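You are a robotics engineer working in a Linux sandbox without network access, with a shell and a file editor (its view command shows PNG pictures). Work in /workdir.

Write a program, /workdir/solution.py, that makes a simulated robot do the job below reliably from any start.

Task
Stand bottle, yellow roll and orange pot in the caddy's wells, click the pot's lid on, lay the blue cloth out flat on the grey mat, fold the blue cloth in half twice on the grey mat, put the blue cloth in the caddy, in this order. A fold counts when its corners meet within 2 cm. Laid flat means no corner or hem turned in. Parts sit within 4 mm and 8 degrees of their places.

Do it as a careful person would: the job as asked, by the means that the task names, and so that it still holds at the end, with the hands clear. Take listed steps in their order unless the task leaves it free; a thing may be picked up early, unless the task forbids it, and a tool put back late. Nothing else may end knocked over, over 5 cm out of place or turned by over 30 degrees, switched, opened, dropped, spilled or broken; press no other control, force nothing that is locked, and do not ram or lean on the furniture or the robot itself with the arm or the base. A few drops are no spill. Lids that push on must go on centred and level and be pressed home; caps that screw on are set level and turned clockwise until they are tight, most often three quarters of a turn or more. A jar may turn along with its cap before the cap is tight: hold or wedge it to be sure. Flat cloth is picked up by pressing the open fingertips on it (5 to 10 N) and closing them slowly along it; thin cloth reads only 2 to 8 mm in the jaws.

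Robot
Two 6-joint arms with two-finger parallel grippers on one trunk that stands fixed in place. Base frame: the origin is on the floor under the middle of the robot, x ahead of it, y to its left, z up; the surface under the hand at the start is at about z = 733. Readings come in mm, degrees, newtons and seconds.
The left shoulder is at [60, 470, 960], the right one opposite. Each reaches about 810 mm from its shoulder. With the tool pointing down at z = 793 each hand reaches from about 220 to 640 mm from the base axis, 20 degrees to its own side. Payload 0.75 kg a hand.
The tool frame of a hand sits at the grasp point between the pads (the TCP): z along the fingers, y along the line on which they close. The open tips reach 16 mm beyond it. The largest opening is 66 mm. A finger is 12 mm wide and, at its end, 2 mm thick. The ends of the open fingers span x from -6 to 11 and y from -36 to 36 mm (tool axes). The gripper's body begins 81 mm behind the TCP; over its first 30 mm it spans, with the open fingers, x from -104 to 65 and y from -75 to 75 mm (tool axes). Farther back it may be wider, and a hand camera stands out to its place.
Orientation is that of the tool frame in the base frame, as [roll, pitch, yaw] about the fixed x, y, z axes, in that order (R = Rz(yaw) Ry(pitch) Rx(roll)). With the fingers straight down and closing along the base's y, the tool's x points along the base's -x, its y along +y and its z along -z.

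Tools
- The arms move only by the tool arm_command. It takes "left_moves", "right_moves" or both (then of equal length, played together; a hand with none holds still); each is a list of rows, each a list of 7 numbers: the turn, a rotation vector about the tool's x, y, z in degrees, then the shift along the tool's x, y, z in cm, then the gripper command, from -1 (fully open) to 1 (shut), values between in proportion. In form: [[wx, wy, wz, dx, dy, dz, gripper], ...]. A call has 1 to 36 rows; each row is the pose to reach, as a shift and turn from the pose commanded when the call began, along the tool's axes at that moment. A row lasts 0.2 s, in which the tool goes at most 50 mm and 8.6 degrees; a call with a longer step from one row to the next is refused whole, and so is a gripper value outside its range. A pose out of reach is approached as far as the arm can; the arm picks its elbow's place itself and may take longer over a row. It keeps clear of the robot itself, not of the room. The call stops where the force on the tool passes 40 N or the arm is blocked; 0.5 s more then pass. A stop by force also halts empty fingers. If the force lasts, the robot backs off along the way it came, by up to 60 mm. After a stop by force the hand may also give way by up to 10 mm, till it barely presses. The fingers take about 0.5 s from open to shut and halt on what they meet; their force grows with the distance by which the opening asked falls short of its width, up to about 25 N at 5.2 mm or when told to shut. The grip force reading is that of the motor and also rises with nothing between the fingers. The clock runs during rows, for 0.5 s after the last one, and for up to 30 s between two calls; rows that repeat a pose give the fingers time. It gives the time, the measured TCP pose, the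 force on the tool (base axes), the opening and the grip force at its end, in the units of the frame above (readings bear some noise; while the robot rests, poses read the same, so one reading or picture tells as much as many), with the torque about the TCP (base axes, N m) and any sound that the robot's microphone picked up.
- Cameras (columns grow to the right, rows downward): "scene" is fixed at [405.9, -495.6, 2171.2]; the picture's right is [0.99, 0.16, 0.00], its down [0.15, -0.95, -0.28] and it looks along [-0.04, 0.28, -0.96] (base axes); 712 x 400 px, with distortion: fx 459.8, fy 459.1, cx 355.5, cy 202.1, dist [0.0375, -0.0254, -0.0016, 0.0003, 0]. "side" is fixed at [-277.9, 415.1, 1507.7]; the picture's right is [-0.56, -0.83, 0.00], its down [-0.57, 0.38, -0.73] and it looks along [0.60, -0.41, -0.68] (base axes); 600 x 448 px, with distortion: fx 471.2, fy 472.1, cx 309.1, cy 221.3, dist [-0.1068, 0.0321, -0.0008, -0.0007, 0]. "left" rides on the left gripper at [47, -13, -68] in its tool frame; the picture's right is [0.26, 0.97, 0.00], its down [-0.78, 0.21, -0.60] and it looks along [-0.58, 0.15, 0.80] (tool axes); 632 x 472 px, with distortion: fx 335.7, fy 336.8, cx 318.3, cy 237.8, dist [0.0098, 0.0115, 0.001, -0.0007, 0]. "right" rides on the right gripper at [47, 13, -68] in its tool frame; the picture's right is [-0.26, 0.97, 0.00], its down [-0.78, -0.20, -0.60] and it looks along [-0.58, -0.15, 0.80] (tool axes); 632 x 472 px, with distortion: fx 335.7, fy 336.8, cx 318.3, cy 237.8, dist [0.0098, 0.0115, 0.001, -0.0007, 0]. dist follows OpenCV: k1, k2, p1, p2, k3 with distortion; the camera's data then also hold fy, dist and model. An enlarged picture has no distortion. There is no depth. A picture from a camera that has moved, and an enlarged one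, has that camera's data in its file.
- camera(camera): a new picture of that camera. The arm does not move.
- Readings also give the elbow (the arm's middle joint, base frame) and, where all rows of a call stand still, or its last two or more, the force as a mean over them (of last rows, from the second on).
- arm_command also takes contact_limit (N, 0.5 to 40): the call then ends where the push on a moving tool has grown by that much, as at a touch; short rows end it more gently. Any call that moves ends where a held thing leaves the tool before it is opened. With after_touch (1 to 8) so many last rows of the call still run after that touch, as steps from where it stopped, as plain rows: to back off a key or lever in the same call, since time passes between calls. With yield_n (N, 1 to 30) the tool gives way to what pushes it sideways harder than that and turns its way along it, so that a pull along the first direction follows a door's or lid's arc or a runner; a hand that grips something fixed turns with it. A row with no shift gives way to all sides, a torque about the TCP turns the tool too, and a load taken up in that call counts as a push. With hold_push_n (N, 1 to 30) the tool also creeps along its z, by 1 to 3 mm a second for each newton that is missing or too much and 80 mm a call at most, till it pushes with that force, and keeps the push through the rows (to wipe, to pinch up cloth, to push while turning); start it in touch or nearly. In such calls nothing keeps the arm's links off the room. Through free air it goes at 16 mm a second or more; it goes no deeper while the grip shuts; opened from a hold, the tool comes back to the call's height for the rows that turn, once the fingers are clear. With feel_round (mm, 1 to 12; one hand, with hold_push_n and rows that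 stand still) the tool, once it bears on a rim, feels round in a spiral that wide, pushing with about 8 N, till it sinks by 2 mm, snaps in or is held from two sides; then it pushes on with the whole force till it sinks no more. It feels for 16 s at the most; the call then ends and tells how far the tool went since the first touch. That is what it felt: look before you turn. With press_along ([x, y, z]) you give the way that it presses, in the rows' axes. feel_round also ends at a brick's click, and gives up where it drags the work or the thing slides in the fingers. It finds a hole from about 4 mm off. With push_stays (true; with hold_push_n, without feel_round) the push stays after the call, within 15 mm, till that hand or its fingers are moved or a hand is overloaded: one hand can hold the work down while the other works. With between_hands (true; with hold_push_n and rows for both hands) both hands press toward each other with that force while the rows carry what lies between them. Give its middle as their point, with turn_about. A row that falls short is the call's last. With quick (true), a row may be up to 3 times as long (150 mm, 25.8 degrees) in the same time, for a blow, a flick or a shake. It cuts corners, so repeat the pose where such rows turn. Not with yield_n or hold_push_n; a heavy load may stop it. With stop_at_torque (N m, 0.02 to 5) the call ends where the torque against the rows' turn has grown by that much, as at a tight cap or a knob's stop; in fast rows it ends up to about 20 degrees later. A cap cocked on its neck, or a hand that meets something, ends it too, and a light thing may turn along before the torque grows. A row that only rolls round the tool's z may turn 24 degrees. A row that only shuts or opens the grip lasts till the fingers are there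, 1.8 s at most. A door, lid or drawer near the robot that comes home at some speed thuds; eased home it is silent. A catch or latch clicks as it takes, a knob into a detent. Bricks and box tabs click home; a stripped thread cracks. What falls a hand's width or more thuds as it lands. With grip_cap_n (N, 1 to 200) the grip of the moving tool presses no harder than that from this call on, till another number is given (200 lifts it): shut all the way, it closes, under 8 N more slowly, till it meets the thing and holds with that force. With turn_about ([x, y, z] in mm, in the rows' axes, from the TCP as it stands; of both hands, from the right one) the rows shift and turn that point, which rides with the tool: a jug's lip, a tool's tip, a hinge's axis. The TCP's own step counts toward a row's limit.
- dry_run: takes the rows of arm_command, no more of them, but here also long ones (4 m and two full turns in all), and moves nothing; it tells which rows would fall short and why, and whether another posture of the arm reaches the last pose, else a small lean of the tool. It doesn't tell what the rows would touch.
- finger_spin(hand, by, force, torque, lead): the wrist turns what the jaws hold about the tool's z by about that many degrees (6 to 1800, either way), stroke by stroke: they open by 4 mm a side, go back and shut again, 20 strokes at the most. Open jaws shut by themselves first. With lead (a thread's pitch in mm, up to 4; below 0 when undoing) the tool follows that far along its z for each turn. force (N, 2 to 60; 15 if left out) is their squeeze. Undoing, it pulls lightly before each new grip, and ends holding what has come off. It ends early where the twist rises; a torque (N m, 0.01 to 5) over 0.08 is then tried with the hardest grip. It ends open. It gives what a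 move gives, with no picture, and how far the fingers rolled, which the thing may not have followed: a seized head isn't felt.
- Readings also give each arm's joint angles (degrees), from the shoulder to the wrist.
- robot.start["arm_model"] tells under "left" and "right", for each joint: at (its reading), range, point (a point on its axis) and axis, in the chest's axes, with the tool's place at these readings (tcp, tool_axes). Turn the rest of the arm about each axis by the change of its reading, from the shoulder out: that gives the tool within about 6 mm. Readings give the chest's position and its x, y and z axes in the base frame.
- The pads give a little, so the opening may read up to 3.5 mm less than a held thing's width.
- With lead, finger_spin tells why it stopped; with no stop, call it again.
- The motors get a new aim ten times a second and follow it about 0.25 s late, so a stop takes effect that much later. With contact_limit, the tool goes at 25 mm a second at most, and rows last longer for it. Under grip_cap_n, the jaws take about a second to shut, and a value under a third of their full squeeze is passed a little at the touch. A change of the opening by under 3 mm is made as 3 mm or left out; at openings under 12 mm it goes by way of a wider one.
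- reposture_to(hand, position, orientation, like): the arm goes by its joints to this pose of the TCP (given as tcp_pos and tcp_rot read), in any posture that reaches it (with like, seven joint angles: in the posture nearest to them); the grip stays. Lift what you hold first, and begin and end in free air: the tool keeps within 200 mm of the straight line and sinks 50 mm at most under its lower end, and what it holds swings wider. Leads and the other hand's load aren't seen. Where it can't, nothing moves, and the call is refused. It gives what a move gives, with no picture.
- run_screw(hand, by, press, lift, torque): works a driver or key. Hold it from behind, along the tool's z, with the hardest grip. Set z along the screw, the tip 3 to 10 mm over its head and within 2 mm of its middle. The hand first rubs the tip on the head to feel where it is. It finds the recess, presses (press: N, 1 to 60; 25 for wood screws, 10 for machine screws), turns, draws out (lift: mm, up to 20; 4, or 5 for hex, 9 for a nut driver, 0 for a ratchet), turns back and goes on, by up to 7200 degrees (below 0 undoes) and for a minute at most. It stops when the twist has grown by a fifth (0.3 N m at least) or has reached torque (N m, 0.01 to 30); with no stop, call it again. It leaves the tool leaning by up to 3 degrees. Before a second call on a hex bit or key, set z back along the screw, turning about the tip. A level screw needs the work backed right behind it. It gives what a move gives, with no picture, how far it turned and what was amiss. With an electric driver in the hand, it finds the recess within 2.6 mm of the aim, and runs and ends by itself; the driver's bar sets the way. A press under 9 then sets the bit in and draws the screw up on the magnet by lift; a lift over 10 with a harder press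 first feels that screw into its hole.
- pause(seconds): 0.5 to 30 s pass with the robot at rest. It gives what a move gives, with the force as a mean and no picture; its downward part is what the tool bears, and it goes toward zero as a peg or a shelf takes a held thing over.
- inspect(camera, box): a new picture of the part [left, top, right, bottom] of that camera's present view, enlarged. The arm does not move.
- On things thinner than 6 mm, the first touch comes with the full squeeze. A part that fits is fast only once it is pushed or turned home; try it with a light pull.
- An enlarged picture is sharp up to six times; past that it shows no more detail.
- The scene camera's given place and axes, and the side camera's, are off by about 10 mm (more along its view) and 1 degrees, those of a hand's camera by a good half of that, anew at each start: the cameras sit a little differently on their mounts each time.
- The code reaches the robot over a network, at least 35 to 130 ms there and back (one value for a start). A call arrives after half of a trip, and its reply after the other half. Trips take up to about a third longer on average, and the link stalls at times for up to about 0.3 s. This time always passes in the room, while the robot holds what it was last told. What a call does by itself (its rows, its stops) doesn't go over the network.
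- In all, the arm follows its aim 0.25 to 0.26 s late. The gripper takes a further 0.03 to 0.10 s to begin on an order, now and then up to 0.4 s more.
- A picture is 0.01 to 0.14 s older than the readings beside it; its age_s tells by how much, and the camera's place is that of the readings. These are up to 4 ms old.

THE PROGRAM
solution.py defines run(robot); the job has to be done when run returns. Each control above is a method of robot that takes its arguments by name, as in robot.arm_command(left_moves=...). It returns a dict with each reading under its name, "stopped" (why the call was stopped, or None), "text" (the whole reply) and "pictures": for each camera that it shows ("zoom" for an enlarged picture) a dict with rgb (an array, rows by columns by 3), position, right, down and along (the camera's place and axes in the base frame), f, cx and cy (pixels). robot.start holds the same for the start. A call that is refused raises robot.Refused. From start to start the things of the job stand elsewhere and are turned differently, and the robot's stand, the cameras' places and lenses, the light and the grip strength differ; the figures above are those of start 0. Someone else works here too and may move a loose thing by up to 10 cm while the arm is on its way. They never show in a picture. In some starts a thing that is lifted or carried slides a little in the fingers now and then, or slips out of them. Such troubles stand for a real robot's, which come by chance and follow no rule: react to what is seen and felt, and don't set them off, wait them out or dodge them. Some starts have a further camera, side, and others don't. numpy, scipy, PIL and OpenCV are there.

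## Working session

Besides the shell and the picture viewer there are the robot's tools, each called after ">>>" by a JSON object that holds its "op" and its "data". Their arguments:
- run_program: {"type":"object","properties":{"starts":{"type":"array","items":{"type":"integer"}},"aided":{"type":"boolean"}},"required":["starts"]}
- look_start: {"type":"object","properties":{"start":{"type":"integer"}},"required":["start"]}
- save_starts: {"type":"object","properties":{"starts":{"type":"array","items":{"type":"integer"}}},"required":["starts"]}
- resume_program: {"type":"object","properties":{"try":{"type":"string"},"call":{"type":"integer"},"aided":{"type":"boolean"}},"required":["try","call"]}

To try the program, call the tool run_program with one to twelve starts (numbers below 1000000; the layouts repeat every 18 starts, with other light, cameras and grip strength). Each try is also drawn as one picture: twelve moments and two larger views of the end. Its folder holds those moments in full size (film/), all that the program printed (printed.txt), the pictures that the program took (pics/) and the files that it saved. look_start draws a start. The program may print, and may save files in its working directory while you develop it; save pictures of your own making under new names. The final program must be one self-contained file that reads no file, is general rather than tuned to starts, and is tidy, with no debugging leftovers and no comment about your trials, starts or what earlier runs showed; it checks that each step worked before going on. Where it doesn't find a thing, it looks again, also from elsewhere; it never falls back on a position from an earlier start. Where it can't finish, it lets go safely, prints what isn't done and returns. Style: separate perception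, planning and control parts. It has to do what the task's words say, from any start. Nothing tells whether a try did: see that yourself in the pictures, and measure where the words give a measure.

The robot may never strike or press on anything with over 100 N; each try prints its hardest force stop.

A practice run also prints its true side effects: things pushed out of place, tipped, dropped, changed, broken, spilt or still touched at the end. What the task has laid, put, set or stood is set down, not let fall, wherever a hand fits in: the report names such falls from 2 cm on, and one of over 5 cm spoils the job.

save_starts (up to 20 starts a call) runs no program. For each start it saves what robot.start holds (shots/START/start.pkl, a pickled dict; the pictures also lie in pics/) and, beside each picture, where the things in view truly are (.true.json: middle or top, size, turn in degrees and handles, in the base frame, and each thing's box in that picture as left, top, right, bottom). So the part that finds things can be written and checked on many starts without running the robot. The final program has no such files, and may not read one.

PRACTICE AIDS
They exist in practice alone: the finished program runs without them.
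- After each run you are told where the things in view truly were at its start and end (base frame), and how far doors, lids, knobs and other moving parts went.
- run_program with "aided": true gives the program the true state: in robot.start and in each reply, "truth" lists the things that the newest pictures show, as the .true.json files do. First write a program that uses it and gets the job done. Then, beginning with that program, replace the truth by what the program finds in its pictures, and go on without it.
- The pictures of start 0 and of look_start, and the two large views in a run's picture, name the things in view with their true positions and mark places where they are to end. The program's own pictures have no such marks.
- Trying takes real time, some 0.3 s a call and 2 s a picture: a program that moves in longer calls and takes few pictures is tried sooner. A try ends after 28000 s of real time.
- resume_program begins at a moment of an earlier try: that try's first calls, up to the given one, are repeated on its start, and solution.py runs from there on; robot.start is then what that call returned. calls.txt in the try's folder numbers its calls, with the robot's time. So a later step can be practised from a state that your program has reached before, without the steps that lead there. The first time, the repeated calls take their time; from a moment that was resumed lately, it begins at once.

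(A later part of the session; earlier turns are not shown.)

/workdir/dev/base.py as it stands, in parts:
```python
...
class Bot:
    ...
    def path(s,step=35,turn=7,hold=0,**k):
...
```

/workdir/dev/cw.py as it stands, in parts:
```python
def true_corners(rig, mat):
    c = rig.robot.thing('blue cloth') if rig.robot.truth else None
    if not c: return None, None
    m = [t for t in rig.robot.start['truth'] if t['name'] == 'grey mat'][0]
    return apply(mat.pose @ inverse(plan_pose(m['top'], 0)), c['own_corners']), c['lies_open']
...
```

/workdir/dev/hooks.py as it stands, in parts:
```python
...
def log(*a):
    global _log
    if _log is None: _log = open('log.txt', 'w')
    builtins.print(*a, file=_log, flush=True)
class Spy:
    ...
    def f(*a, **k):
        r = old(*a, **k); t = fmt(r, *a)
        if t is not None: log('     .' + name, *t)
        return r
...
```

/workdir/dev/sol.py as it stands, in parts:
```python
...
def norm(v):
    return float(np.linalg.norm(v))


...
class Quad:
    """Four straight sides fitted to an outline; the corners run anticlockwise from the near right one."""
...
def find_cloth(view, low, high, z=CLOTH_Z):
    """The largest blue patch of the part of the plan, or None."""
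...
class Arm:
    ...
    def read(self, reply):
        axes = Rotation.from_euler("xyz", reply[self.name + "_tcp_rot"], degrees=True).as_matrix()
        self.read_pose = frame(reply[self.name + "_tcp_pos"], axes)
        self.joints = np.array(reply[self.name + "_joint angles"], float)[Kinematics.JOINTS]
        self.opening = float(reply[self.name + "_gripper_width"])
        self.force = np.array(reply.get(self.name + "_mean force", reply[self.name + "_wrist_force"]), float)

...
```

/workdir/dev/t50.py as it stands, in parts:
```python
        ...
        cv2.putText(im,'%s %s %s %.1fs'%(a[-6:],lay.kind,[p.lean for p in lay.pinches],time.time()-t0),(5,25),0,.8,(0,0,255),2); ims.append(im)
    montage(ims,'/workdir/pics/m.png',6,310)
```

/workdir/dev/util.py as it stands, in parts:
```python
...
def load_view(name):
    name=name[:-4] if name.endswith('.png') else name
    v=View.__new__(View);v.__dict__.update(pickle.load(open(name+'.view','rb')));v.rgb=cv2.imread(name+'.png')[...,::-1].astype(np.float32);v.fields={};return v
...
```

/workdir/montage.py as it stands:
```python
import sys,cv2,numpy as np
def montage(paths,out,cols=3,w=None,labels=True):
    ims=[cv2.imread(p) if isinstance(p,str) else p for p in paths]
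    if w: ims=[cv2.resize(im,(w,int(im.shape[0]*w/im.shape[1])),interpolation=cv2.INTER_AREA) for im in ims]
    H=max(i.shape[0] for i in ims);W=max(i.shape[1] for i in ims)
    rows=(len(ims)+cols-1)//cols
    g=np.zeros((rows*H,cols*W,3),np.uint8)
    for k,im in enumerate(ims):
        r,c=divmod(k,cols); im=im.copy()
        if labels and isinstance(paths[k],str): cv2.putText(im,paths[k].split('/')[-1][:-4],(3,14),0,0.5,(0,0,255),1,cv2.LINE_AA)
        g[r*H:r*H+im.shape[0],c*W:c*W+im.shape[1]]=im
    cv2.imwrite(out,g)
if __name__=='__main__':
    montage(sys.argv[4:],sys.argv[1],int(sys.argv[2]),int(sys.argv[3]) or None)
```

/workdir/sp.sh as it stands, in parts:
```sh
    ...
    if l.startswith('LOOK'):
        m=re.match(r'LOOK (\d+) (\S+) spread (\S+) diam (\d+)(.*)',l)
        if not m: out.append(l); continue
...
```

```bash
cd /workdir; grep -A3 'File "solution.py"' runs/078_start41/log.txt | tail -n 5 | cut -c1-150; for s in 37 38 40 42 43 44 45 46 36; do echo "== $s"; sed -n '/saved flat0/,$p' runs/078_start$s/log.txt | grep -v -E 'File|Traceback|\^\^|^ +(try|Cloth|raise|~)|^$|Failure|saved|Stopped|END|neatly' | sed -E 's/ +/ /g; s/\.([] ,])/\1/g; s/ \[\[[0-9].*//; s/diam [0-9]+ //; s/spread //' | cut -c1-170; done
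```

```text
           ~~~~~~~~~~~^^^^^^^^^^^^^^^^^^^^^^^^^^^^^^^^^^^^^^^^^^^^^^^^^^^^^^^^^^^^^^
  File "solution.py", line 2508, in _sight
    return find_cloth(view, low, high)
  File "<string>", line 18, in fc
  File "<string>", line 4, in true_corners
== 37
end 0
 ._pinch l1 y-89 l0 -> 1.4 [-1 1 18] r1 y90 l4 -> 1.8 [-2 0 16]
LOOK 449 0.73 0.38 len [117 290 109 292] skew 4 blunt [0 0.4 0.2 0.2] wav 1.7 c [-63 17] gaps [252 397 293 293 376 253]
 aim [[-0.0, 0.0], [5.0, -1.0]]
 ._follow 452
 ._follow 455 [[-3.5, 2.0], [0.0, 0.0]] [0 0]
LOOK 460 0.52 0.51 len [147 299 144 298] skew 1 blunt [0.1 6.1 1.3 0.5] wav 3.5 c [-77 16] gaps [ 17 303 288 294 280 21]
LOOK 470 0.51 0.51 len [298 147 298 142] skew 1 blunt [0.1 1.4 7 0.4] wav 3.5 c [-11 -31] gaps [ 15 300 285 291 277 20]
 ._pinch l2 y92 l-12 -> 3.2 [-2 -1 11] r2 y-87 l-20 -> 2.9 [ 0 2 15]
 .cloth_share 0.00
LOOK 481 0.34 0.18 len [120 145 94 149] skew 10 blunt [ 0.3 2.3 -0.1 0.3] wav 0.7 c [-70 -25] gaps [ 3 235 242 234 241 14]
 aim [[-17.0, 13.0], [1.0, 17.0]]
 ._follow 484 [[-1.5, 4.0], [-1.0, 0.0]] [0 0]
 ._follow 487
LOOK 492 0.27 0.25 len [140 150 141 149] skew 5 blunt [13.6 -0.3 2.2 -0.3] wav 10.2 c [-84 -25] gaps [ 3 25 8 23 7 28]
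 .is_folded REJECTED
== 38
end 1
 ._pinch l1 y-90 l0 -> 1.9 [-1 -0 18] r1 y89 l4 -> 1.4 [-2 1 14]
LOOK 498 0.72 0.37 len [114 288 106 296] skew 3 blunt [0.5 0.1 1.9 0.5] wav 1.7 c [-66 34] gaps [286 375 256 243 377 277]
 aim [[-10.0, 14.0], [4.0, 20.0]]
 ._follow 501
 ._follow 504
 ._follow 508
 ._follow 511
 ._follow 515
 ._follow 518
LOOK 523 0.5 0.51 len [144 304 144 298] skew 3 blunt [1.3 0.8 9.9 0.3] wav 4.1 c [-67 45] gaps [289 299 16 12 279 289]
 .is_folded REJECTED
== 40
end 1
 [text] 496 ['stopped in row 4 (left hand): the held thing left the tool; the commanded pose is now the measured one']
 ._pinch l1 y-89 l0 -> 0.0 [-2 1 10] r1 y90 l4 -> 0.4 [-3 -0 18]
 ._pinch l1 y-89 l0 -> 1.5 [-2 0 10] r1 y90 l4 -> 1.9 [-0 3 21]
LOOK 505 0.69 0.35 len [104 294 99 295] skew 2 blunt [0.4 2.3 0.3 0.4] wav 2.1 c [-41 -6] gaps [296 387 248 241 381 296]
 aim [[-10.0, 9.0], [-8.0, 5.0]]
 ._follow 508 [[-1.5, -0.5], [-2.0, -1.0]] [0 0]
 ._follow 511 [[-0.5, 0.0], [0.0, -0.5]] [0 0]
LOOK 516 0.52 0.51 len [150 295 145 298] skew 2 blunt [ 2.9 1.7 -0.7 1.9] wav 2.9 c [-65 -6] gaps [296 298 5 7 291 293]
LOOK 528 0.51 0.51 len [294 147 298 148] skew 2 blunt [1.1 0.2 1.9 1.7] wav 2.8 c [15 65] gaps [297 297 5 6 291 292]
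 ._pinch l2 y86 l-8 -> 1.5 [ 3 -1 14] r2 y-93 l-20 -> 4.9 [ 1 5 11]
 .cloth_share 0.00
LOOK 542 0.34 0.17 len [ 90 146 107 148] skew 5 blunt [0.2 0.1 1.4 0.7] wav 1.7 c [-47 56] gaps [233 231 5 6 236 234]
 aim [[-16.0, -13.0], [-18.0, -13.0]]
 ._follow 545 [[-3.0, 3.0], [0.0, 0.0]] [0 0]
 ._follow 548
LOOK 553 0.26 0.26 len [146 147 151 150] skew 3 blunt [ 1.3 -0.2 2.8 1.9] wav 1.6 c [-72 55] gaps [30 26 5 7 26 22]
 ._pinch r3 y44 l4 -> 3.8 [ 3 -2 9]
LOOK 570 0.27 0.26 len [157 149 130 164] skew 10 blunt [13.1 3.1 2 8.6] wav 8.1 c [ 38 -326] gaps [20 27 25 12 15 8]
LOOK 583 0.28 0.27 len [147 151 150 163] skew 4 blunt [ 1.1 2.2 1.8 18.7] wav 11.0 c [ 46 -327] gaps [28 33 29 14 16 7]
LOOK 586 0.28 0.27 len [147 150 150 163] skew 4 blunt [ 0.9 1.8 2 18.7] wav 11.6 c [ 46 -327] gaps [28 33 29 14 16 7]
STOW False overhang 4
== 42
end 1
 ._pinch l1 y-89 l0 -> 1.8 [-1 -1 17] r1 y90 l0 -> 1.8 [-2 -1 13]
LOOK 539 0.73 0.40 len [117 290 119 296] skew 2 blunt [0.9 3 2.6 0 ] wav 2.7 c [-62 26] gaps [259 395 290 294 381 251]
 aim
 ._follow 542 [[-0.5, 0.5], [0.0, -0.5]] [0 0]
 ._follow 545
LOOK 550 0.53 0.51 len [145 299 146 301] skew 2 blunt [ 2.9 3.1 11.4 1.5] wav 4.7 c [-70 28] gaps [ 22 300 287 291 278 15]
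LOOK 560 0.52 0.51 len [302 148 301 146] skew 2 blunt [ 2.1 10.8 1.8 2.4] wav 2.6 c [ -7 -32] gaps [ 21 304 291 295 282 14]
 ._pinch l2 y87 l-16 -> 2.6 [ 0 -0 13] r2 y-92 l-16 -> 2.9 [-2 4 10]
 .cloth_share 0.00
LOOK 570 0.34 0.17 len [ 91 147 111 150] skew 10 blunt [1.3 6.7 1.7 0.6] wav 0.7 c [-72 -54] gaps [ 15 237 240 237 241 8]
 aim [[-10.0, -31.0], [-17.0, -29.0]]
 ._follow 573 [[-4.0, 0.0], [-1.5, 1.0]] [0 0]
 ._follow 576 [[-0.5, 0.0], [1.0, 0.0]] [0 0]
LOOK 581 0.27 0.26 len [150 154 136 148] skew 4 blunt [2.6 2.1 4 0.3] wav 6.0 c [-92 -55] gaps [15 17 17 16 13 8]
 .is_folded REJECTED
== 43
end 1
 ._pinch l1 y-93 l4 -> 1.0 [-1 -0 18] r1 y86 l4 -> 1.7 [ 2 0 13]
LOOK 487 0.72 0.41 len [108 290 134 295] skew 5 blunt [ 0.1 -0.5 1.4 0.6] wav 1.2 c [-71 16] gaps [293 378 247 247 379 281]
 aim [[-4.0, 0.0], [-1.0, 5.0]]
 ._follow 490
 ._follow 493
LOOK 498 0.51 0.50 len [142 293 146 296] skew 1 blunt [ 1.5 -0.5 1.6 1.4] wav 2.8 c [-84 16] gaps [293 297 12 18 282 286]
LOOK 508 0.51 0.51 len [297 147 298 144] skew 1 blunt [-0.3 3.4 1.2 1.6] wav 1.8 c [-10 -27] gaps [295 298 9 14 286 289]
 ._pinch l2 y86 l-16 -> 1.9 [-4 -4 14] r2 y-93 l-16 -> 2.3 [-2 4 11]
 .cloth_share 0.00
LOOK 519 0.36 0.19 len [ 99 146 118 147] skew 9 blunt [0 2.7 1.1 1 ] wav 1.5 c [-70 -33] gaps [246 247 6 14 246 248]
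 aim [[-3.0, -14.0], [-10.0, -14.0]]
 ._follow 522
 ._follow 525
 ._follow 529
 ._follow 532
LOOK 537 0.27 0.26 len [148 155 144 152] skew 2 blunt [2.2 3.8 2.9 3.3] wav 2.5 c [-68 -29] gaps [ 8 17 7 12 7 15]
 ._pinch r3 y26 l28 -> 5.8 [12 7 20]
LOOK 552 0.26 0.25 len [154 156 137 143] skew 9 blunt [3.3 9.6 7.6 5 ] wav 7.4 c [ 22 -405] gaps [18 7 4 21 22 6]
LOOK 564 0.27 0.27 len [146 155 159 146] skew 7 blunt [ 2.4 0.8 13.6 4.7] wav 10.9 c [ 14 -400] gaps [22 7 7 25 25 6]
LOOK 567 0.27 0.27 len [146 155 159 146] skew 7 blunt [ 2.6 0.7 13.7 4.2] wav 10.8 c [ 14 -400] gaps [22 7 7 25 25 6]
STOW True overhang -1
 .stow 570 bottle 1175
 .stow 570 roll 1175
 .stow 570 pot 1175
 .stow 570 lid 1175
570 The caddy is packed
== 44
end 1
 ._pinch l1 y-90 l4 -> 1.8 [-2 -1 16] r1 y89 l4 -> 1.8 [-3 -0 13]
LOOK 477 0.71 0.39 len [115 290 118 292] skew 3 blunt [0 4.5 1.8 0.2] wav 3.4 c [-61 27] gaps [290 392 251 254 380 294]
 aim
 ._follow 480
 ._follow 483
 ._follow 487
 ._follow 490
== 45
end 1
 ._pinch l1 y-93 l4 -> 1.8 [-1 -1 19] r1 y86 l4 -> 1.8 [-1 -1 14]
LOOK 593 0.71 0.40 len [110 294 120 296] skew 3 blunt [0.5 5.2 3.6 0 ] wav 3.8 c [-68 23] gaps [293 384 248 249 375 282]
 aim [[-0.0, 4.0], [2.0, 8.0]]
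 ._follow 596 [[-4.5, -4.5], [-4.0, -1.0]] [0 0]
 ._follow 599
LOOK 604 0.51 0.50 len [136 298 145 299] skew 2 blunt [0.7 8.2 5.1 1.7] wav 7.8 c [-76 26] gaps [293 299 21 8 277 283]
 .is_folded REJECTED
== 46
end 0
 ._pinch l1 y-91 l0 -> 1.8 [-2 3 15] r1 y88 l4 -> 1.8 [-2 1 18]
LOOK 538 0.71 0.37 len [106 293 113 295] skew 1 blunt [0.4 3.8 1.8 0.3] wav 2.8 c [-38 -15] gaps [294 383 247 251 386 291]
 aim [[-6.0, -11.0], [-7.0, -7.0]]
 ._follow 541 [[-5.0, -1.5], [3.5, -1.0]] [0 0]
 ._follow 544
LOOK 549 0.53 0.51 len [147 298 150 299] skew 1 blunt [1.3 9.2 2.4 2.6] wav 3.0 c [-55 -20] gaps [291 283 8 12 298 290]
LOOK 563 0.52 0.51 len [298 147 301 149] skew 1 blunt [1.2 2 8.4 2.1] wav 2.2 c [23 15] gaps [293 286 8 12 300 293]
 ._pinch l2 y94 l-12 -> 2.3 [-2 -1 13] r2 y-85 l-16 -> 6.2 [ 1 3 19]
 .cloth_share 0.45
 ._pinch l2 y94 l-12 -> 2.3 [ 1 -1 13]
 .cloth_share 0.31
 ._pinch l2 y94 l-12 -> 2.3 [ 1 -0 13]
 .cloth_share 0.16
LOOK 597 0.34 0.17 len [106 148 90 148] skew 6 blunt [0.7 2.1 3.6 0.2] wav 0.6 c [-44 7] gaps [236 235 11 4 239 238]
 aim [[-20.0, -3.0], [-14.0, -4.0]]
 ._follow 600 [[-2.5, 0.0], [-1.0, 2.0]] [0 0]
 ._follow 603
LOOK 608 0.27 0.26 len [149 158 145 152] skew 4 blunt [ 2.4 7 10 0.4] wav 5.1 c [-64 6] gaps [16 19 23 4 15 13]
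 .is_folded REJECTED
== 36
end 0
 [text] 530 ['stopped in row 4 (right hand): the held thing left the tool; the commanded pose is now the measured one']
 ._pinch l1 y-89 l0 -> 0.3 [-4 0 20] r1 y90 l4 -> 0.0 [-2 -3 15]
 ._pinch l1 y-89 l0 -> 2.1 [-5 -3 21] r1 y90 l4 -> 1.8 [-8 -2 9]
 [text] 539 ['stopped in row 6 (right hand): the force on the tool passed its limit at 40 N (the readings are from after the stop); the commanded pose is now the measured
 [text] 540 ['stopped in row 5 (right hand): the force on the tool passed its limit at 40 N (the readings are from after the stop); the commanded pose is now the measured
LOOK 541 0.82 0.57 len [185 293 161 301] skew 6 blunt [ 4 2.4 1.9 -0 ] wav 24.7 c [-6 12] gaps [296 365 248 229 363 275]
 aim [[-0.0, 4.0], [0.0, -6.0]]
 [text] 542 ['stopped in row 4 (right hand): the force on the tool passed its limit at 45 N (the readings are from after the stop); the commanded pose is now the measured
 .carry LOST 2.1 0.0
 ._follow 545
 .carry LOST 2.1 0.0
 ._follow 548
LOOK 553 0.69 0.69 len [239 288 167 304] skew 15 blunt [15.2 1.6 2.6 3.9] wav 10.4 c [-3 21] gaps [291 379 102 255 243 281]
 .is_folded REJECTED
```

```bash
cd /workdir; cat > dev/fm.py <<'E'
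# fm.py RUN starts... : flat, fold 1, fold 2 pictures with true corners
import sys,re,cv2,numpy as np
sys.path.insert(0,'/workdir')
from util import *
from montage import montage
ims=[]
for s in sys.argv[2:]:
    d='/workdir/runs/%s_start%s'%(sys.argv[1],s); L=open(d+'/log.txt').read(); i=L.find('saved flat0')
    if i<0: continue
    names=[re.findall(r'LOOK (\d+)',L[:i])[-1]]+[n for n in re.findall(r'LOOK (\d+)',L[i:]) if os.path.exists(d+'/a_%s.png'%n)]
    for n in ([names[k] for k in (0,1,3) if k<len(names)]+[None]*3)[:3]:
        if n is None: ims.append(np.zeros((340,340,3),np.uint8)); continue
        im=cv2.imread(d+'/a_%s.png'%n); b=(im[...,0].astype(int)-im[...,2]>50); b=cv2.erode(b.astype(np.uint8),np.ones((7,7))); ys,xs=np.nonzero(b)
        r=int(max(np.ptp(ys),np.ptp(xs))/2+25); im=cv2.getRectSubPix(im,(2*r,2*r),((xs.min()+xs.max())/2,(ys.min()+ys.max())/2)); im=cv2.resize(im,(340,340),interpolation=cv2.INTER_CUBIC)
        cv2.putText(im,'%s:%s'%(s,n),(110,170),0,.7,(255,255,255),2); ims.append(im)
montage(ims,'/workdir/pics/m.png',6,320)
E
cd dev; python3 fm.py 078 37 38 40 42 43 45 46 44; cd ..; grep -n -E '^ *(52[5-9]|53[0-9]|540)\b' runs/078_start36/calls.txt | cut -c1-200
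```

```text
525:525 648.7 s arm_command
526:526 649.7 s arm_command
527:527 650.7 s arm_command
528:528 652.9 s arm_command
529:529 655.8 s arm_command
530:530 657.0 s arm_command
531:531 658.0 s arm_command
532:532 659.2 s arm_command
533:533 660.4 s arm_command
534:534 661.5 s arm_command
535:535 662.5 s arm_command
536:536 664.7 s arm_command
537:537 667.1 s arm_command
538:538 668.5 s arm_command
539:539 670.2 s arm_command
540:540 671.7 s arm_command
```

View /workdir/pics/m.png

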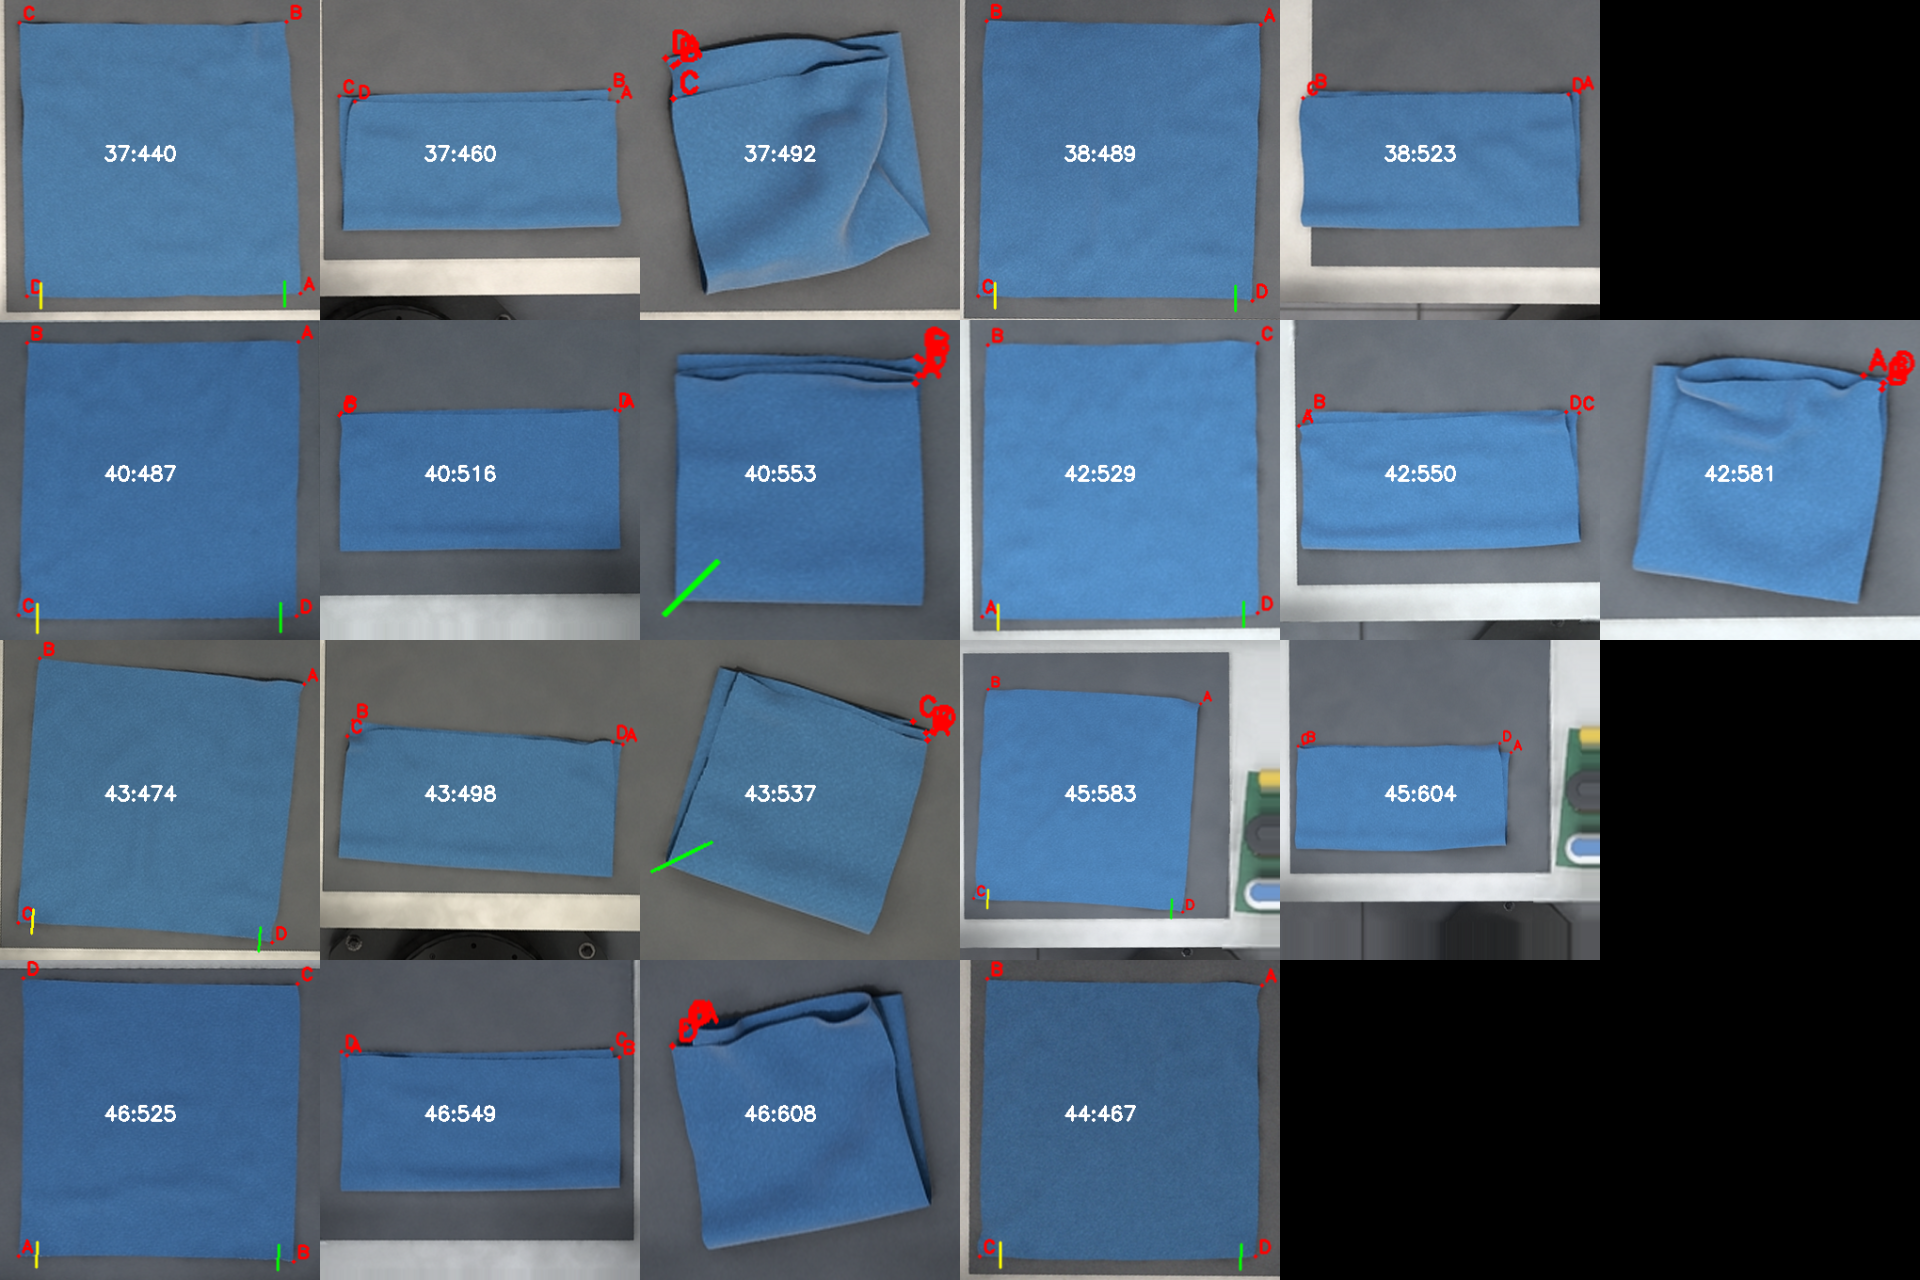

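```bash
cd /workdir; ls runs/078_start37 | grep -E '^(c_|p_|v_4[6-9])' | tr '\n' ' '; ls runs/078_start40 | grep -E '^(c_|p_).*png' | tr '\n' ' '; ls runs/078_start37/pics | tail -n 22 | tr '\n' ' '; grep -h _follow runs/078_start{37,38,40,43,44}/log.txt
```

```text
c_451.png c_451.view c_452.png c_452.view c_454.png c_454.view c_455.png c_455.view c_483.png c_483.view c_484.png c_484.view c_486.png c_486.view c_487.png c_487.view p_479.png p_479.view v_460.png v_460.view v_470.png v_470.view v_481.png v_481.view v_492.png v_492.view c_507.png c_508.png c_510.png c_511.png c_544.png c_545.png c_547.png c_548.png p_540.png 517_zoom.json 517_zoom.png 518_zoom.json 518_zoom.png 527_left.json 527_left.png 529_zoom.json 529_zoom.png 531_left.json 531_left.png 532_right.json 532_right.png 534_left.json 534_left.png 535_right.json 535_right.png 539_zoom.json 539_zoom.png 540_zoom.json 540_zoom.png 541_zoom.json 541_zoom.png      ._follow 452 [[1.5, -0.5], [0.0, 0.5]] [0. 0.]
     ._follow 455 [[-3.5, 2.0], [0.0, 0.0]] [0. 0.]
     ._follow 484 [[-1.5, 4.0], [-1.0, 0.0]] [0. 0.]
     ._follow 487 [[2.0, 0.0], [1.5, 0.0]] [0. 0.]
     ._follow 501 [[5.5, -0.5], [-6.0, -2.5]] [0. 0.]
     ._follow 504 [[0.0, 0.0], [8.5, 1.0]] [0. 0.]
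     ._follow 508 [[5.5, 0.5], [2.0, -2.5]] [2.5 2.5]
     ._follow 511 [[0.0, 0.0], [10.0, 2.5]] [2.5 2.5]
     ._follow 515 [[5.0, 2.5], [0.0, -3.0]] [5.5 5.5]
     ._follow 518 [[0.0, 0.0], [-10.0, 4.0]] [5.5 5.5]
     ._follow 508 [[-1.5, -0.5], [-2.0, -1.0]] [0. 0.]
     ._follow 511 [[-0.5, 0.0], [0.0, -0.5]] [0. 0.]
     ._follow 545 [[-3.0, 3.0], [0.0, 0.0]] [0. 0.]
     ._follow 548 [[3.0, 0.0], [2.5, 0.0]] [0. 0.]
     ._follow 490 [[0.0, -0.5], [2.0, 1.0]] [0. 0.]
     ._follow 493 [[1.5, -0.5], [-3.5, 0.5]] [0. 0.]
     ._follow 522 [[0.5, 0.0], [3.0, 0.0]] [0. 0.]
     ._follow 525 [[10.0, 0.0], [2.5, 0.0]] [0. 0.]
     ._follow 529 [[1.0, 0.0], [0.5, 0.0]] [3.8 3.8]
     ._follow 532 [[2.5, 0.0], [0.5, 0.0]] [3.8 3.8]
     ._follow 480 [[2.0, -1.0], [-0.5, 2.0]] [0. 0.]
     ._follow 483 [[13.0, -4.5], [-1.5, 0.0]] [0. 0.]
     ._follow 487 [[0.0, 1.0], [-1.0, 3.5]] [3.4 3.4]
     ._follow 490 [[9.0, -4.0], [-4.5, 2.5]] [3.4 3.4]
```

```bash
cd /workdir/runs; python3 ../montage.py ../pics/m.png 5 380 078_start37/{p_479,c_483,c_486,c_484,c_487}.png 078_start40/{p_540,c_544,c_547,c_545,c_548}.png
```

```text
(no output)
```

View /workdir/pics/m.png

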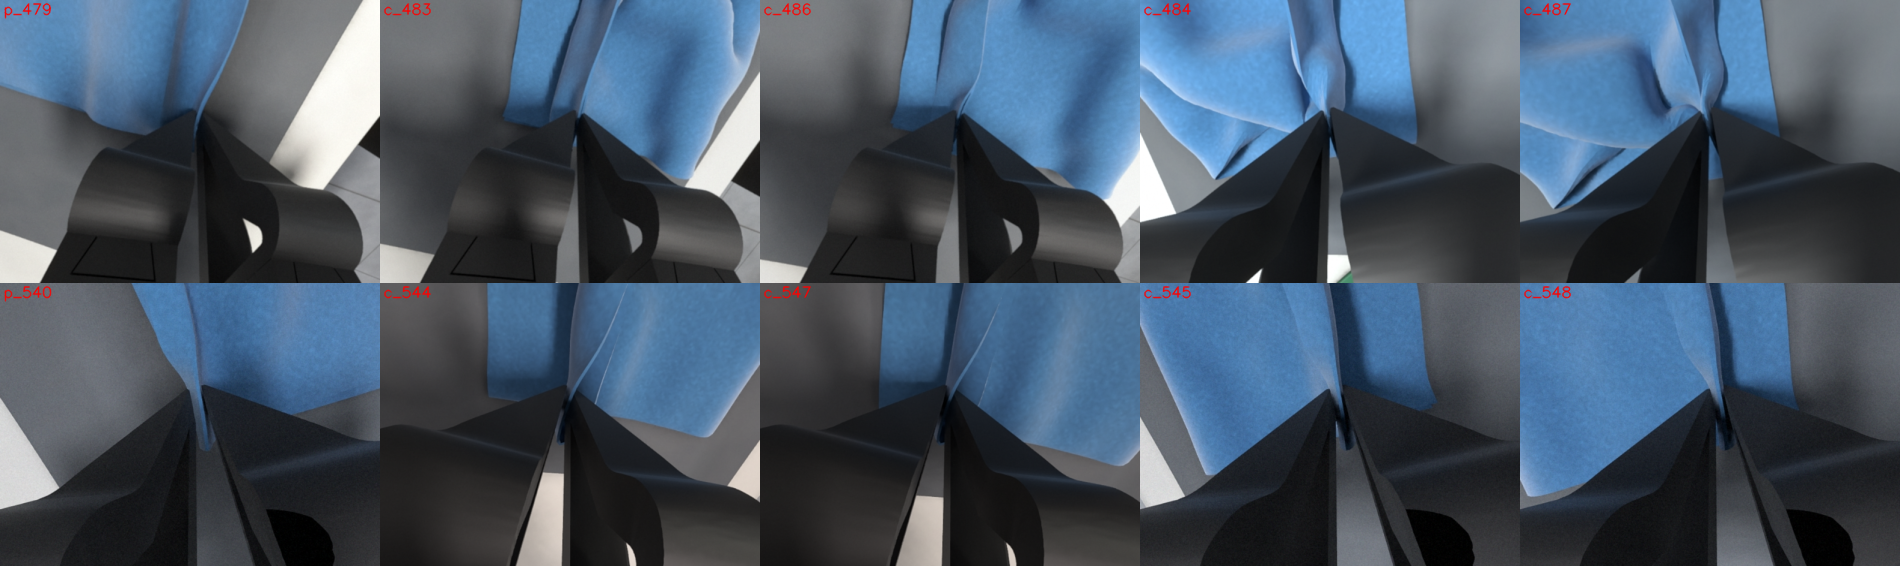

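```bash
cd /workdir; ls runs/078_start39/pics | grep -c true; ls runs/078_start39 | grep -v -E '^(a_|v_|c_|p_)'; cat > dev/t51.py <<'E'
from util import *
import re,glob
for d in sorted(glob.glob('/workdir/runs/078_start*')):
    out=[]
    for m in re.finditer(r'LOOK (\d+) \S+ spread (\d\.\d+)',open(d+'/log.txt').read()):
        if float(m.group(2))>.94:
            v=load_view(d+'/v_'+m.group(1)); q=Quad(find_cloth(v,np.array([205,-500]),np.array([700,480]))); c=q.corners
            out.append('%s:%+.0f(%.0f)'%(m.group(1),norm(c[0]-c[2])-norm(c[1]-c[3]),q.blunt.max()))
    print(d[-2:],*out)
E
cd dev; python3 t51.py; cd ..; for s in 36 39 47; do bash sp.sh runs/078_start$s | cut -c1-150; done
```

```text
0
calls.txt
film
film.png
heap0.pkl
log.txt
pics
printed.txt
solution.py
36 456:+3(15) 478:+6(11) 492:-3(11) 509:-3(13) 523:+6(5)
37 440:+10(4)
38 475:+1(2) 489:-7(2)
39 454:-3(11) 475:+2(12) 492:-3(9) 517:+3(11) 531:-5(13) 553:-5(13) 568:-4(14) 582:+6(11)
40 487:-11(3)
41
42 529:-6(4)
43 450:-12(5) 474:-5(4)
44 467:-5(5)
45 558:+1(14) 583:-5(5)
46 510:-12(5) 525:-1(4)
47 518:+5(41) 544:+7(41) 600:+5(46) 619:-7(41)
386 0.25/0.24 d257 >tip (l0.0) (l0.0)
410 0.24/0.24 d253 >tip (l1.8)
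424 0.6/0.59 d376 >slan (l2.1,r1.5)
439 0.58/0.58 d365 >side+ (l1.2,r1.2) LOST LOST
456 0.99/1.00 [287 285 298 300] sk3 b[5 1 6 15] w2 c [10 9] >side- T (l0.0,r0.0) (l2.4,r1.8)
478 0.97/0.99 [291 292 293 286] sk2 b[1 1 5 11] w3 c [15 31] >side+ (l2.1,r1.8)
492 0.98/0.99 [289 276 292 294] sk2 b[1 2 11 2] w4 c [19 27] >side- (l1.8,r1.8) LOST
509 0.99/1.00 [291 291 294 290] sk1 b[3 2 13 3] w4 c [19 20] >side+ (l1.8,r1.5)
523 0.99/1.00 [294 287 296 293] sk2 b[2 1 3 4] w4 c [12 17] T (l0.3,r0.0) (l2.1,r1.8) T T
541 0.82/0.57 [185 293 161 301] sk6 b[4 2 1 -0 ] w24 c [-6 12] gaps [296 365 248 229 363 275] T LOST LOST
553 0.69/0.69 [239 288 167 304] sk15 b[15 1 2 3] w10 c [-3 21] gaps [291 379 102 255 243 281]
402 0.23/0.23 d263 >tip (l2.0)
421 0.5/0.49 d406 >slan (l1.6,r2.0) LOST
436 0.6/0.60 d378 >side+ (l2.0,r1.6)
454 0.99/0.99 [295 287 292 289] sk1 b[2 4 12 1] w4 c [-20 24] >side- (l2.0,r0.8) (r2.0)
475 0.99/1.00 [295 296 292 290] sk1 b[3 3 12 0] w2 c [-16 13] >side+ (l1.6,r1.6)
492 0.99/1.01 [297 289 296 297] sk1 b[2 2 1 8] w4 c [-20 17] >side- T (l1.6,r0.0) (r2.0)
517 0.98/1.00 [290 297 296 290] sk2 b[2 1 1 10] w2 c [-11 24] >side+ (l2.0,r1.6)
531 0.98/1.00 [296 285 300 296] sk2 b[0 3 12 3] w5 c [-23 18] >side- (l1.6,r0.8) (r0.0)
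553 0.98/1.00 [294 294 298 286] sk2 b[2 2 13 4 ] w3 c [-29 12] >side- (l2.0,r1.2) LOST LOST
568 0.99/1.00 [296 297 297 288] sk2 b[4 3 13 0] w3 c [-14 18] >side+ (l1.6,r2.0)
582 0.97/0.99 [287 283 297 297] sk3 b[2 1 1 11] w4 c [-21 8] >tip (l1.6)
417 0.26/0.25 d258 >tip (l1.9) T LOST
433 0.49/0.46 d387 >slan (l1.9,r1.9)
450 0.5/0.48 d392 >side+ (l2.2,r0.0) (r1.9) s263
479 0.88/0.88 [267 290 265 291] sk2 b[1 3 2 39 ] w20 c [-19 26] >side- T (l1.5,r0.0) T (r0.0)
501 0.88/0.88 [262 293 259 293] sk2 b[1 2 1 38] w20 c [-52 29] >side- (l1.9,r1.9) s189
518 0.94/0.95 [281 290 290 282] sk2 b[1 3 0 40] w24 c [-12 44] >side- (l0.0,r2.2) (l0.0) T
544 0.95/0.96 [293 282 290 291] sk2 b[5 13 0 40] w24 c [-16 15] >slan (l1.5,r1.5)
562 0.67/0.67 d389 >side+ (l2.2,r1.9)
580 0.88/0.88 [263 285 268 293] sk2 b[1 0 2 39] w20 c [-13 19] >side- (l1.5,r1.9) s190
600 0.95/0.97 [289 291 296 286] sk2 b[2 -1 6 45] w25 c [-11 54] >side- T (l1.9,r1.9)
619 0.97/0.98 [292 297 291 292] sk1 b[4 3 40 3] w23 c [-15 20] >side+ (l1.9,r1.9)
```

```bash
cd /workdir; cat > dev/crop.py <<'E'
# crop.py cols width RUN_S:NNN ... : cloth crops of a_ pictures
import sys,cv2,numpy as np
sys.path.insert(0,'/workdir')
from montage import montage
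ims=[]
for a in sys.argv[3:]:
    r,ns=a.split(':'); r=r.replace('_','_start')
    for n in ns.split(','):
        im=cv2.imread('/workdir/runs/%s/a_%s.png'%(r,n)); f=im.astype(int); b=((f[...,0]-f[...,2]>45)&(f[...,0]-f[...,1]>18)).astype(np.uint8); b=cv2.erode(b,np.ones((7,7)))
        k,lab,st,_=cv2.connectedComponentsWithStats(b); ys,xs=np.nonzero(lab==1+st[1:,4].argmax())
        q=int(max(np.ptp(ys),np.ptp(xs))/2+28); im=cv2.getRectSubPix(im,(2*q,2*q),((xs.min()+xs.max())/2,(ys.min()+ys.max())/2)); im=cv2.resize(im,(400,400),interpolation=cv2.INTER_CUBIC)
        cv2.putText(im,'%s:%s'%(r[9:],n),(150,200),0,.7,(255,255,255),2); ims.append(im)
montage(ims,'/workdir/pics/m.png',int(sys.argv[1]),int(sys.argv[2]))
E
python3 dev/crop.py 6 320 078_39:454,475,492,517,531,568 078_47:450,479,518,544,600,619
```

```text
(no output)
```

View /workdir/pics/m.png

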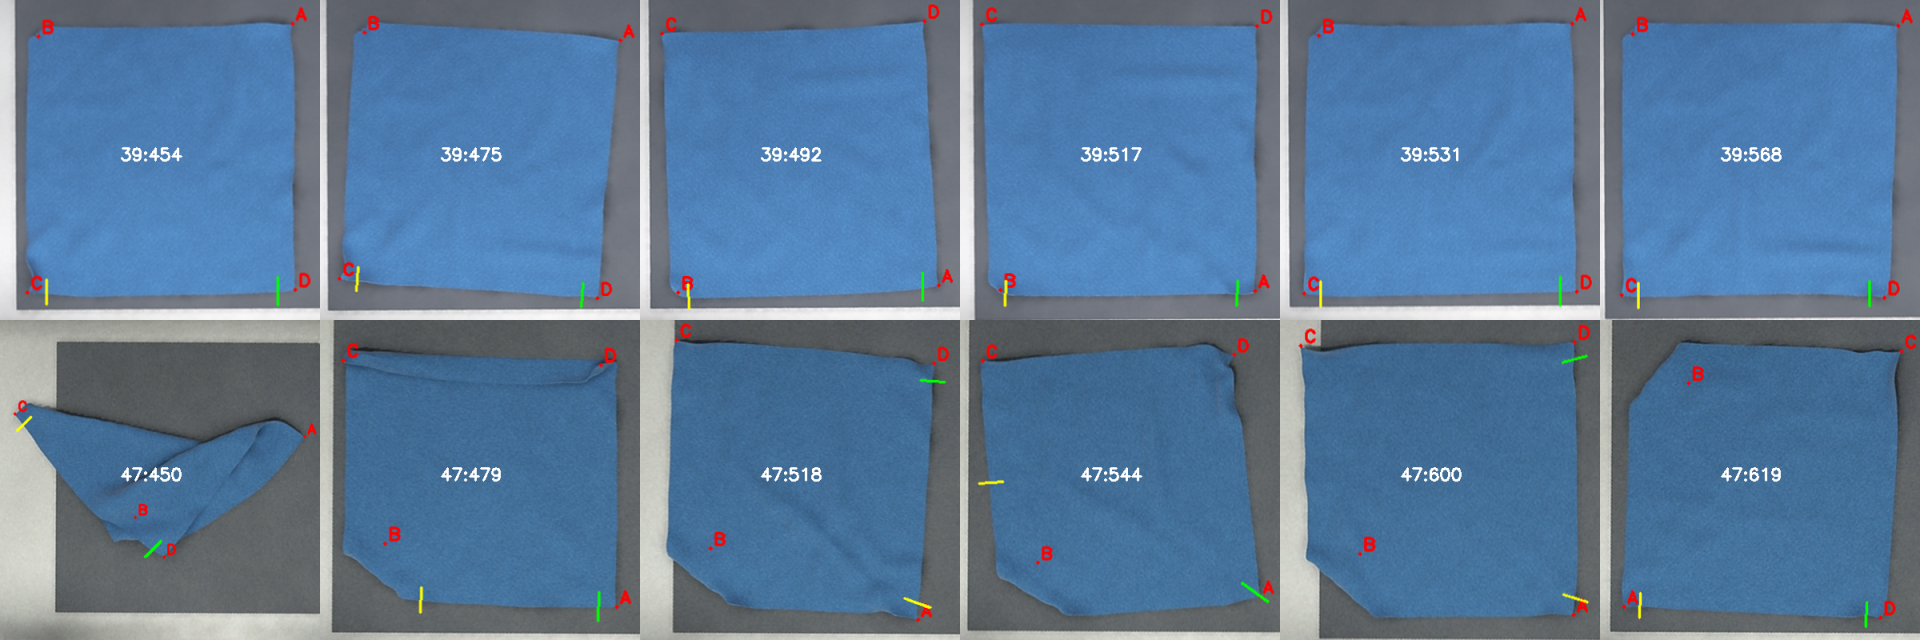

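```bash
cd /workdir; sed -i "s/    m = \[t for t in rig.robot.start\['truth'\] if t\['name'\] == 'grey mat'\]\[0\]/    m = SHOT.setdefault('mat', None) or rig.robot.thing('grey mat') or next((t for t in rig.robot.start['truth'] if t['name'] == 'grey mat'), None)\n    SHOT['mat'] = m\n    if not m: return np.array(c['own_corners']), c['lies_open']/" dev/cw.py; head -n 8 dev/cw.py; cat build.py; cat dev/spy.py 2>/dev/null | head -n 80; ls dev
```

```text
def true_corners(rig, mat):
    c = rig.robot.thing('blue cloth') if rig.robot.truth else None
    if not c: return None, None
    m = SHOT.setdefault('mat', None) or rig.robot.thing('grey mat') or next((t for t in rig.robot.start['truth'] if t['name'] == 'grey mat'), None)
    SHOT['mat'] = m
    if not m: return np.array(c['own_corners']), c['lies_open']
    return apply(mat.pose @ inverse(plan_pose(m['top'], 0)), c['own_corners']), c['lies_open']
SHOT = {}
import glob,sys
src=''.join(open(f).read() for f in sorted(glob.glob('/workdir/src/*.py')))
open('/workdir/dev/sol.py','w').write(src)
if len(sys.argv)>1:
    src+=open('/workdir/dev/hooks.py').read()+open(sys.argv[1]).read()
open('/workdir/solution.py','w').write(src.rstrip()+'\n')
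__pycache__
base.py
calib.py
calib2.py
cl.py
cl2.py
cl3.py
cl4.py
crop.py
cw.py
drift.py
drift2.py
ds.pkl
ds.py
e1.py
e10.py
e11.py
e12.py
e2.py
e20.py
e21.py
e22.py
e23.py
e24.py
e25.py
e26.py
e3.py
e30.py
e31.py
e32.py
e33.py
e34.count
e34.py
e35.count
e35.py
e36.count
e36.py
e37.count
e37.py
e38.count
e38.py
e39.count
e39.py
e4.py
e40.count
e40.py
e41.py
e42.py
e43.py
e44.count
e44.py
e45.count
e45.py
e46.count
e46.py
e47.py
e48.count
e48.py
e49.count
e49.py
e5.py
e50.py
e51.py
e52.py
e53.py
e54.py
e55.py
e6.py
e7.py
e8.py
e9.py
fingers.py
fm.py
full.py
fw.py
hooks.py
hv.py
layouts.py
lv.py
meas.py
sol.py
stiff.py
t1.py
t10.py
t11.py
t2.py
t3.py
t30.py
t31.py
t32.py
t33.py
t4.py
t40.py
t41.py
t42.py
t43.py
t5.py
t50.py
t51.py
t6.py
t7.py
t8.py
t9.py
util.py
v45.py
v46.py
zc.py
```

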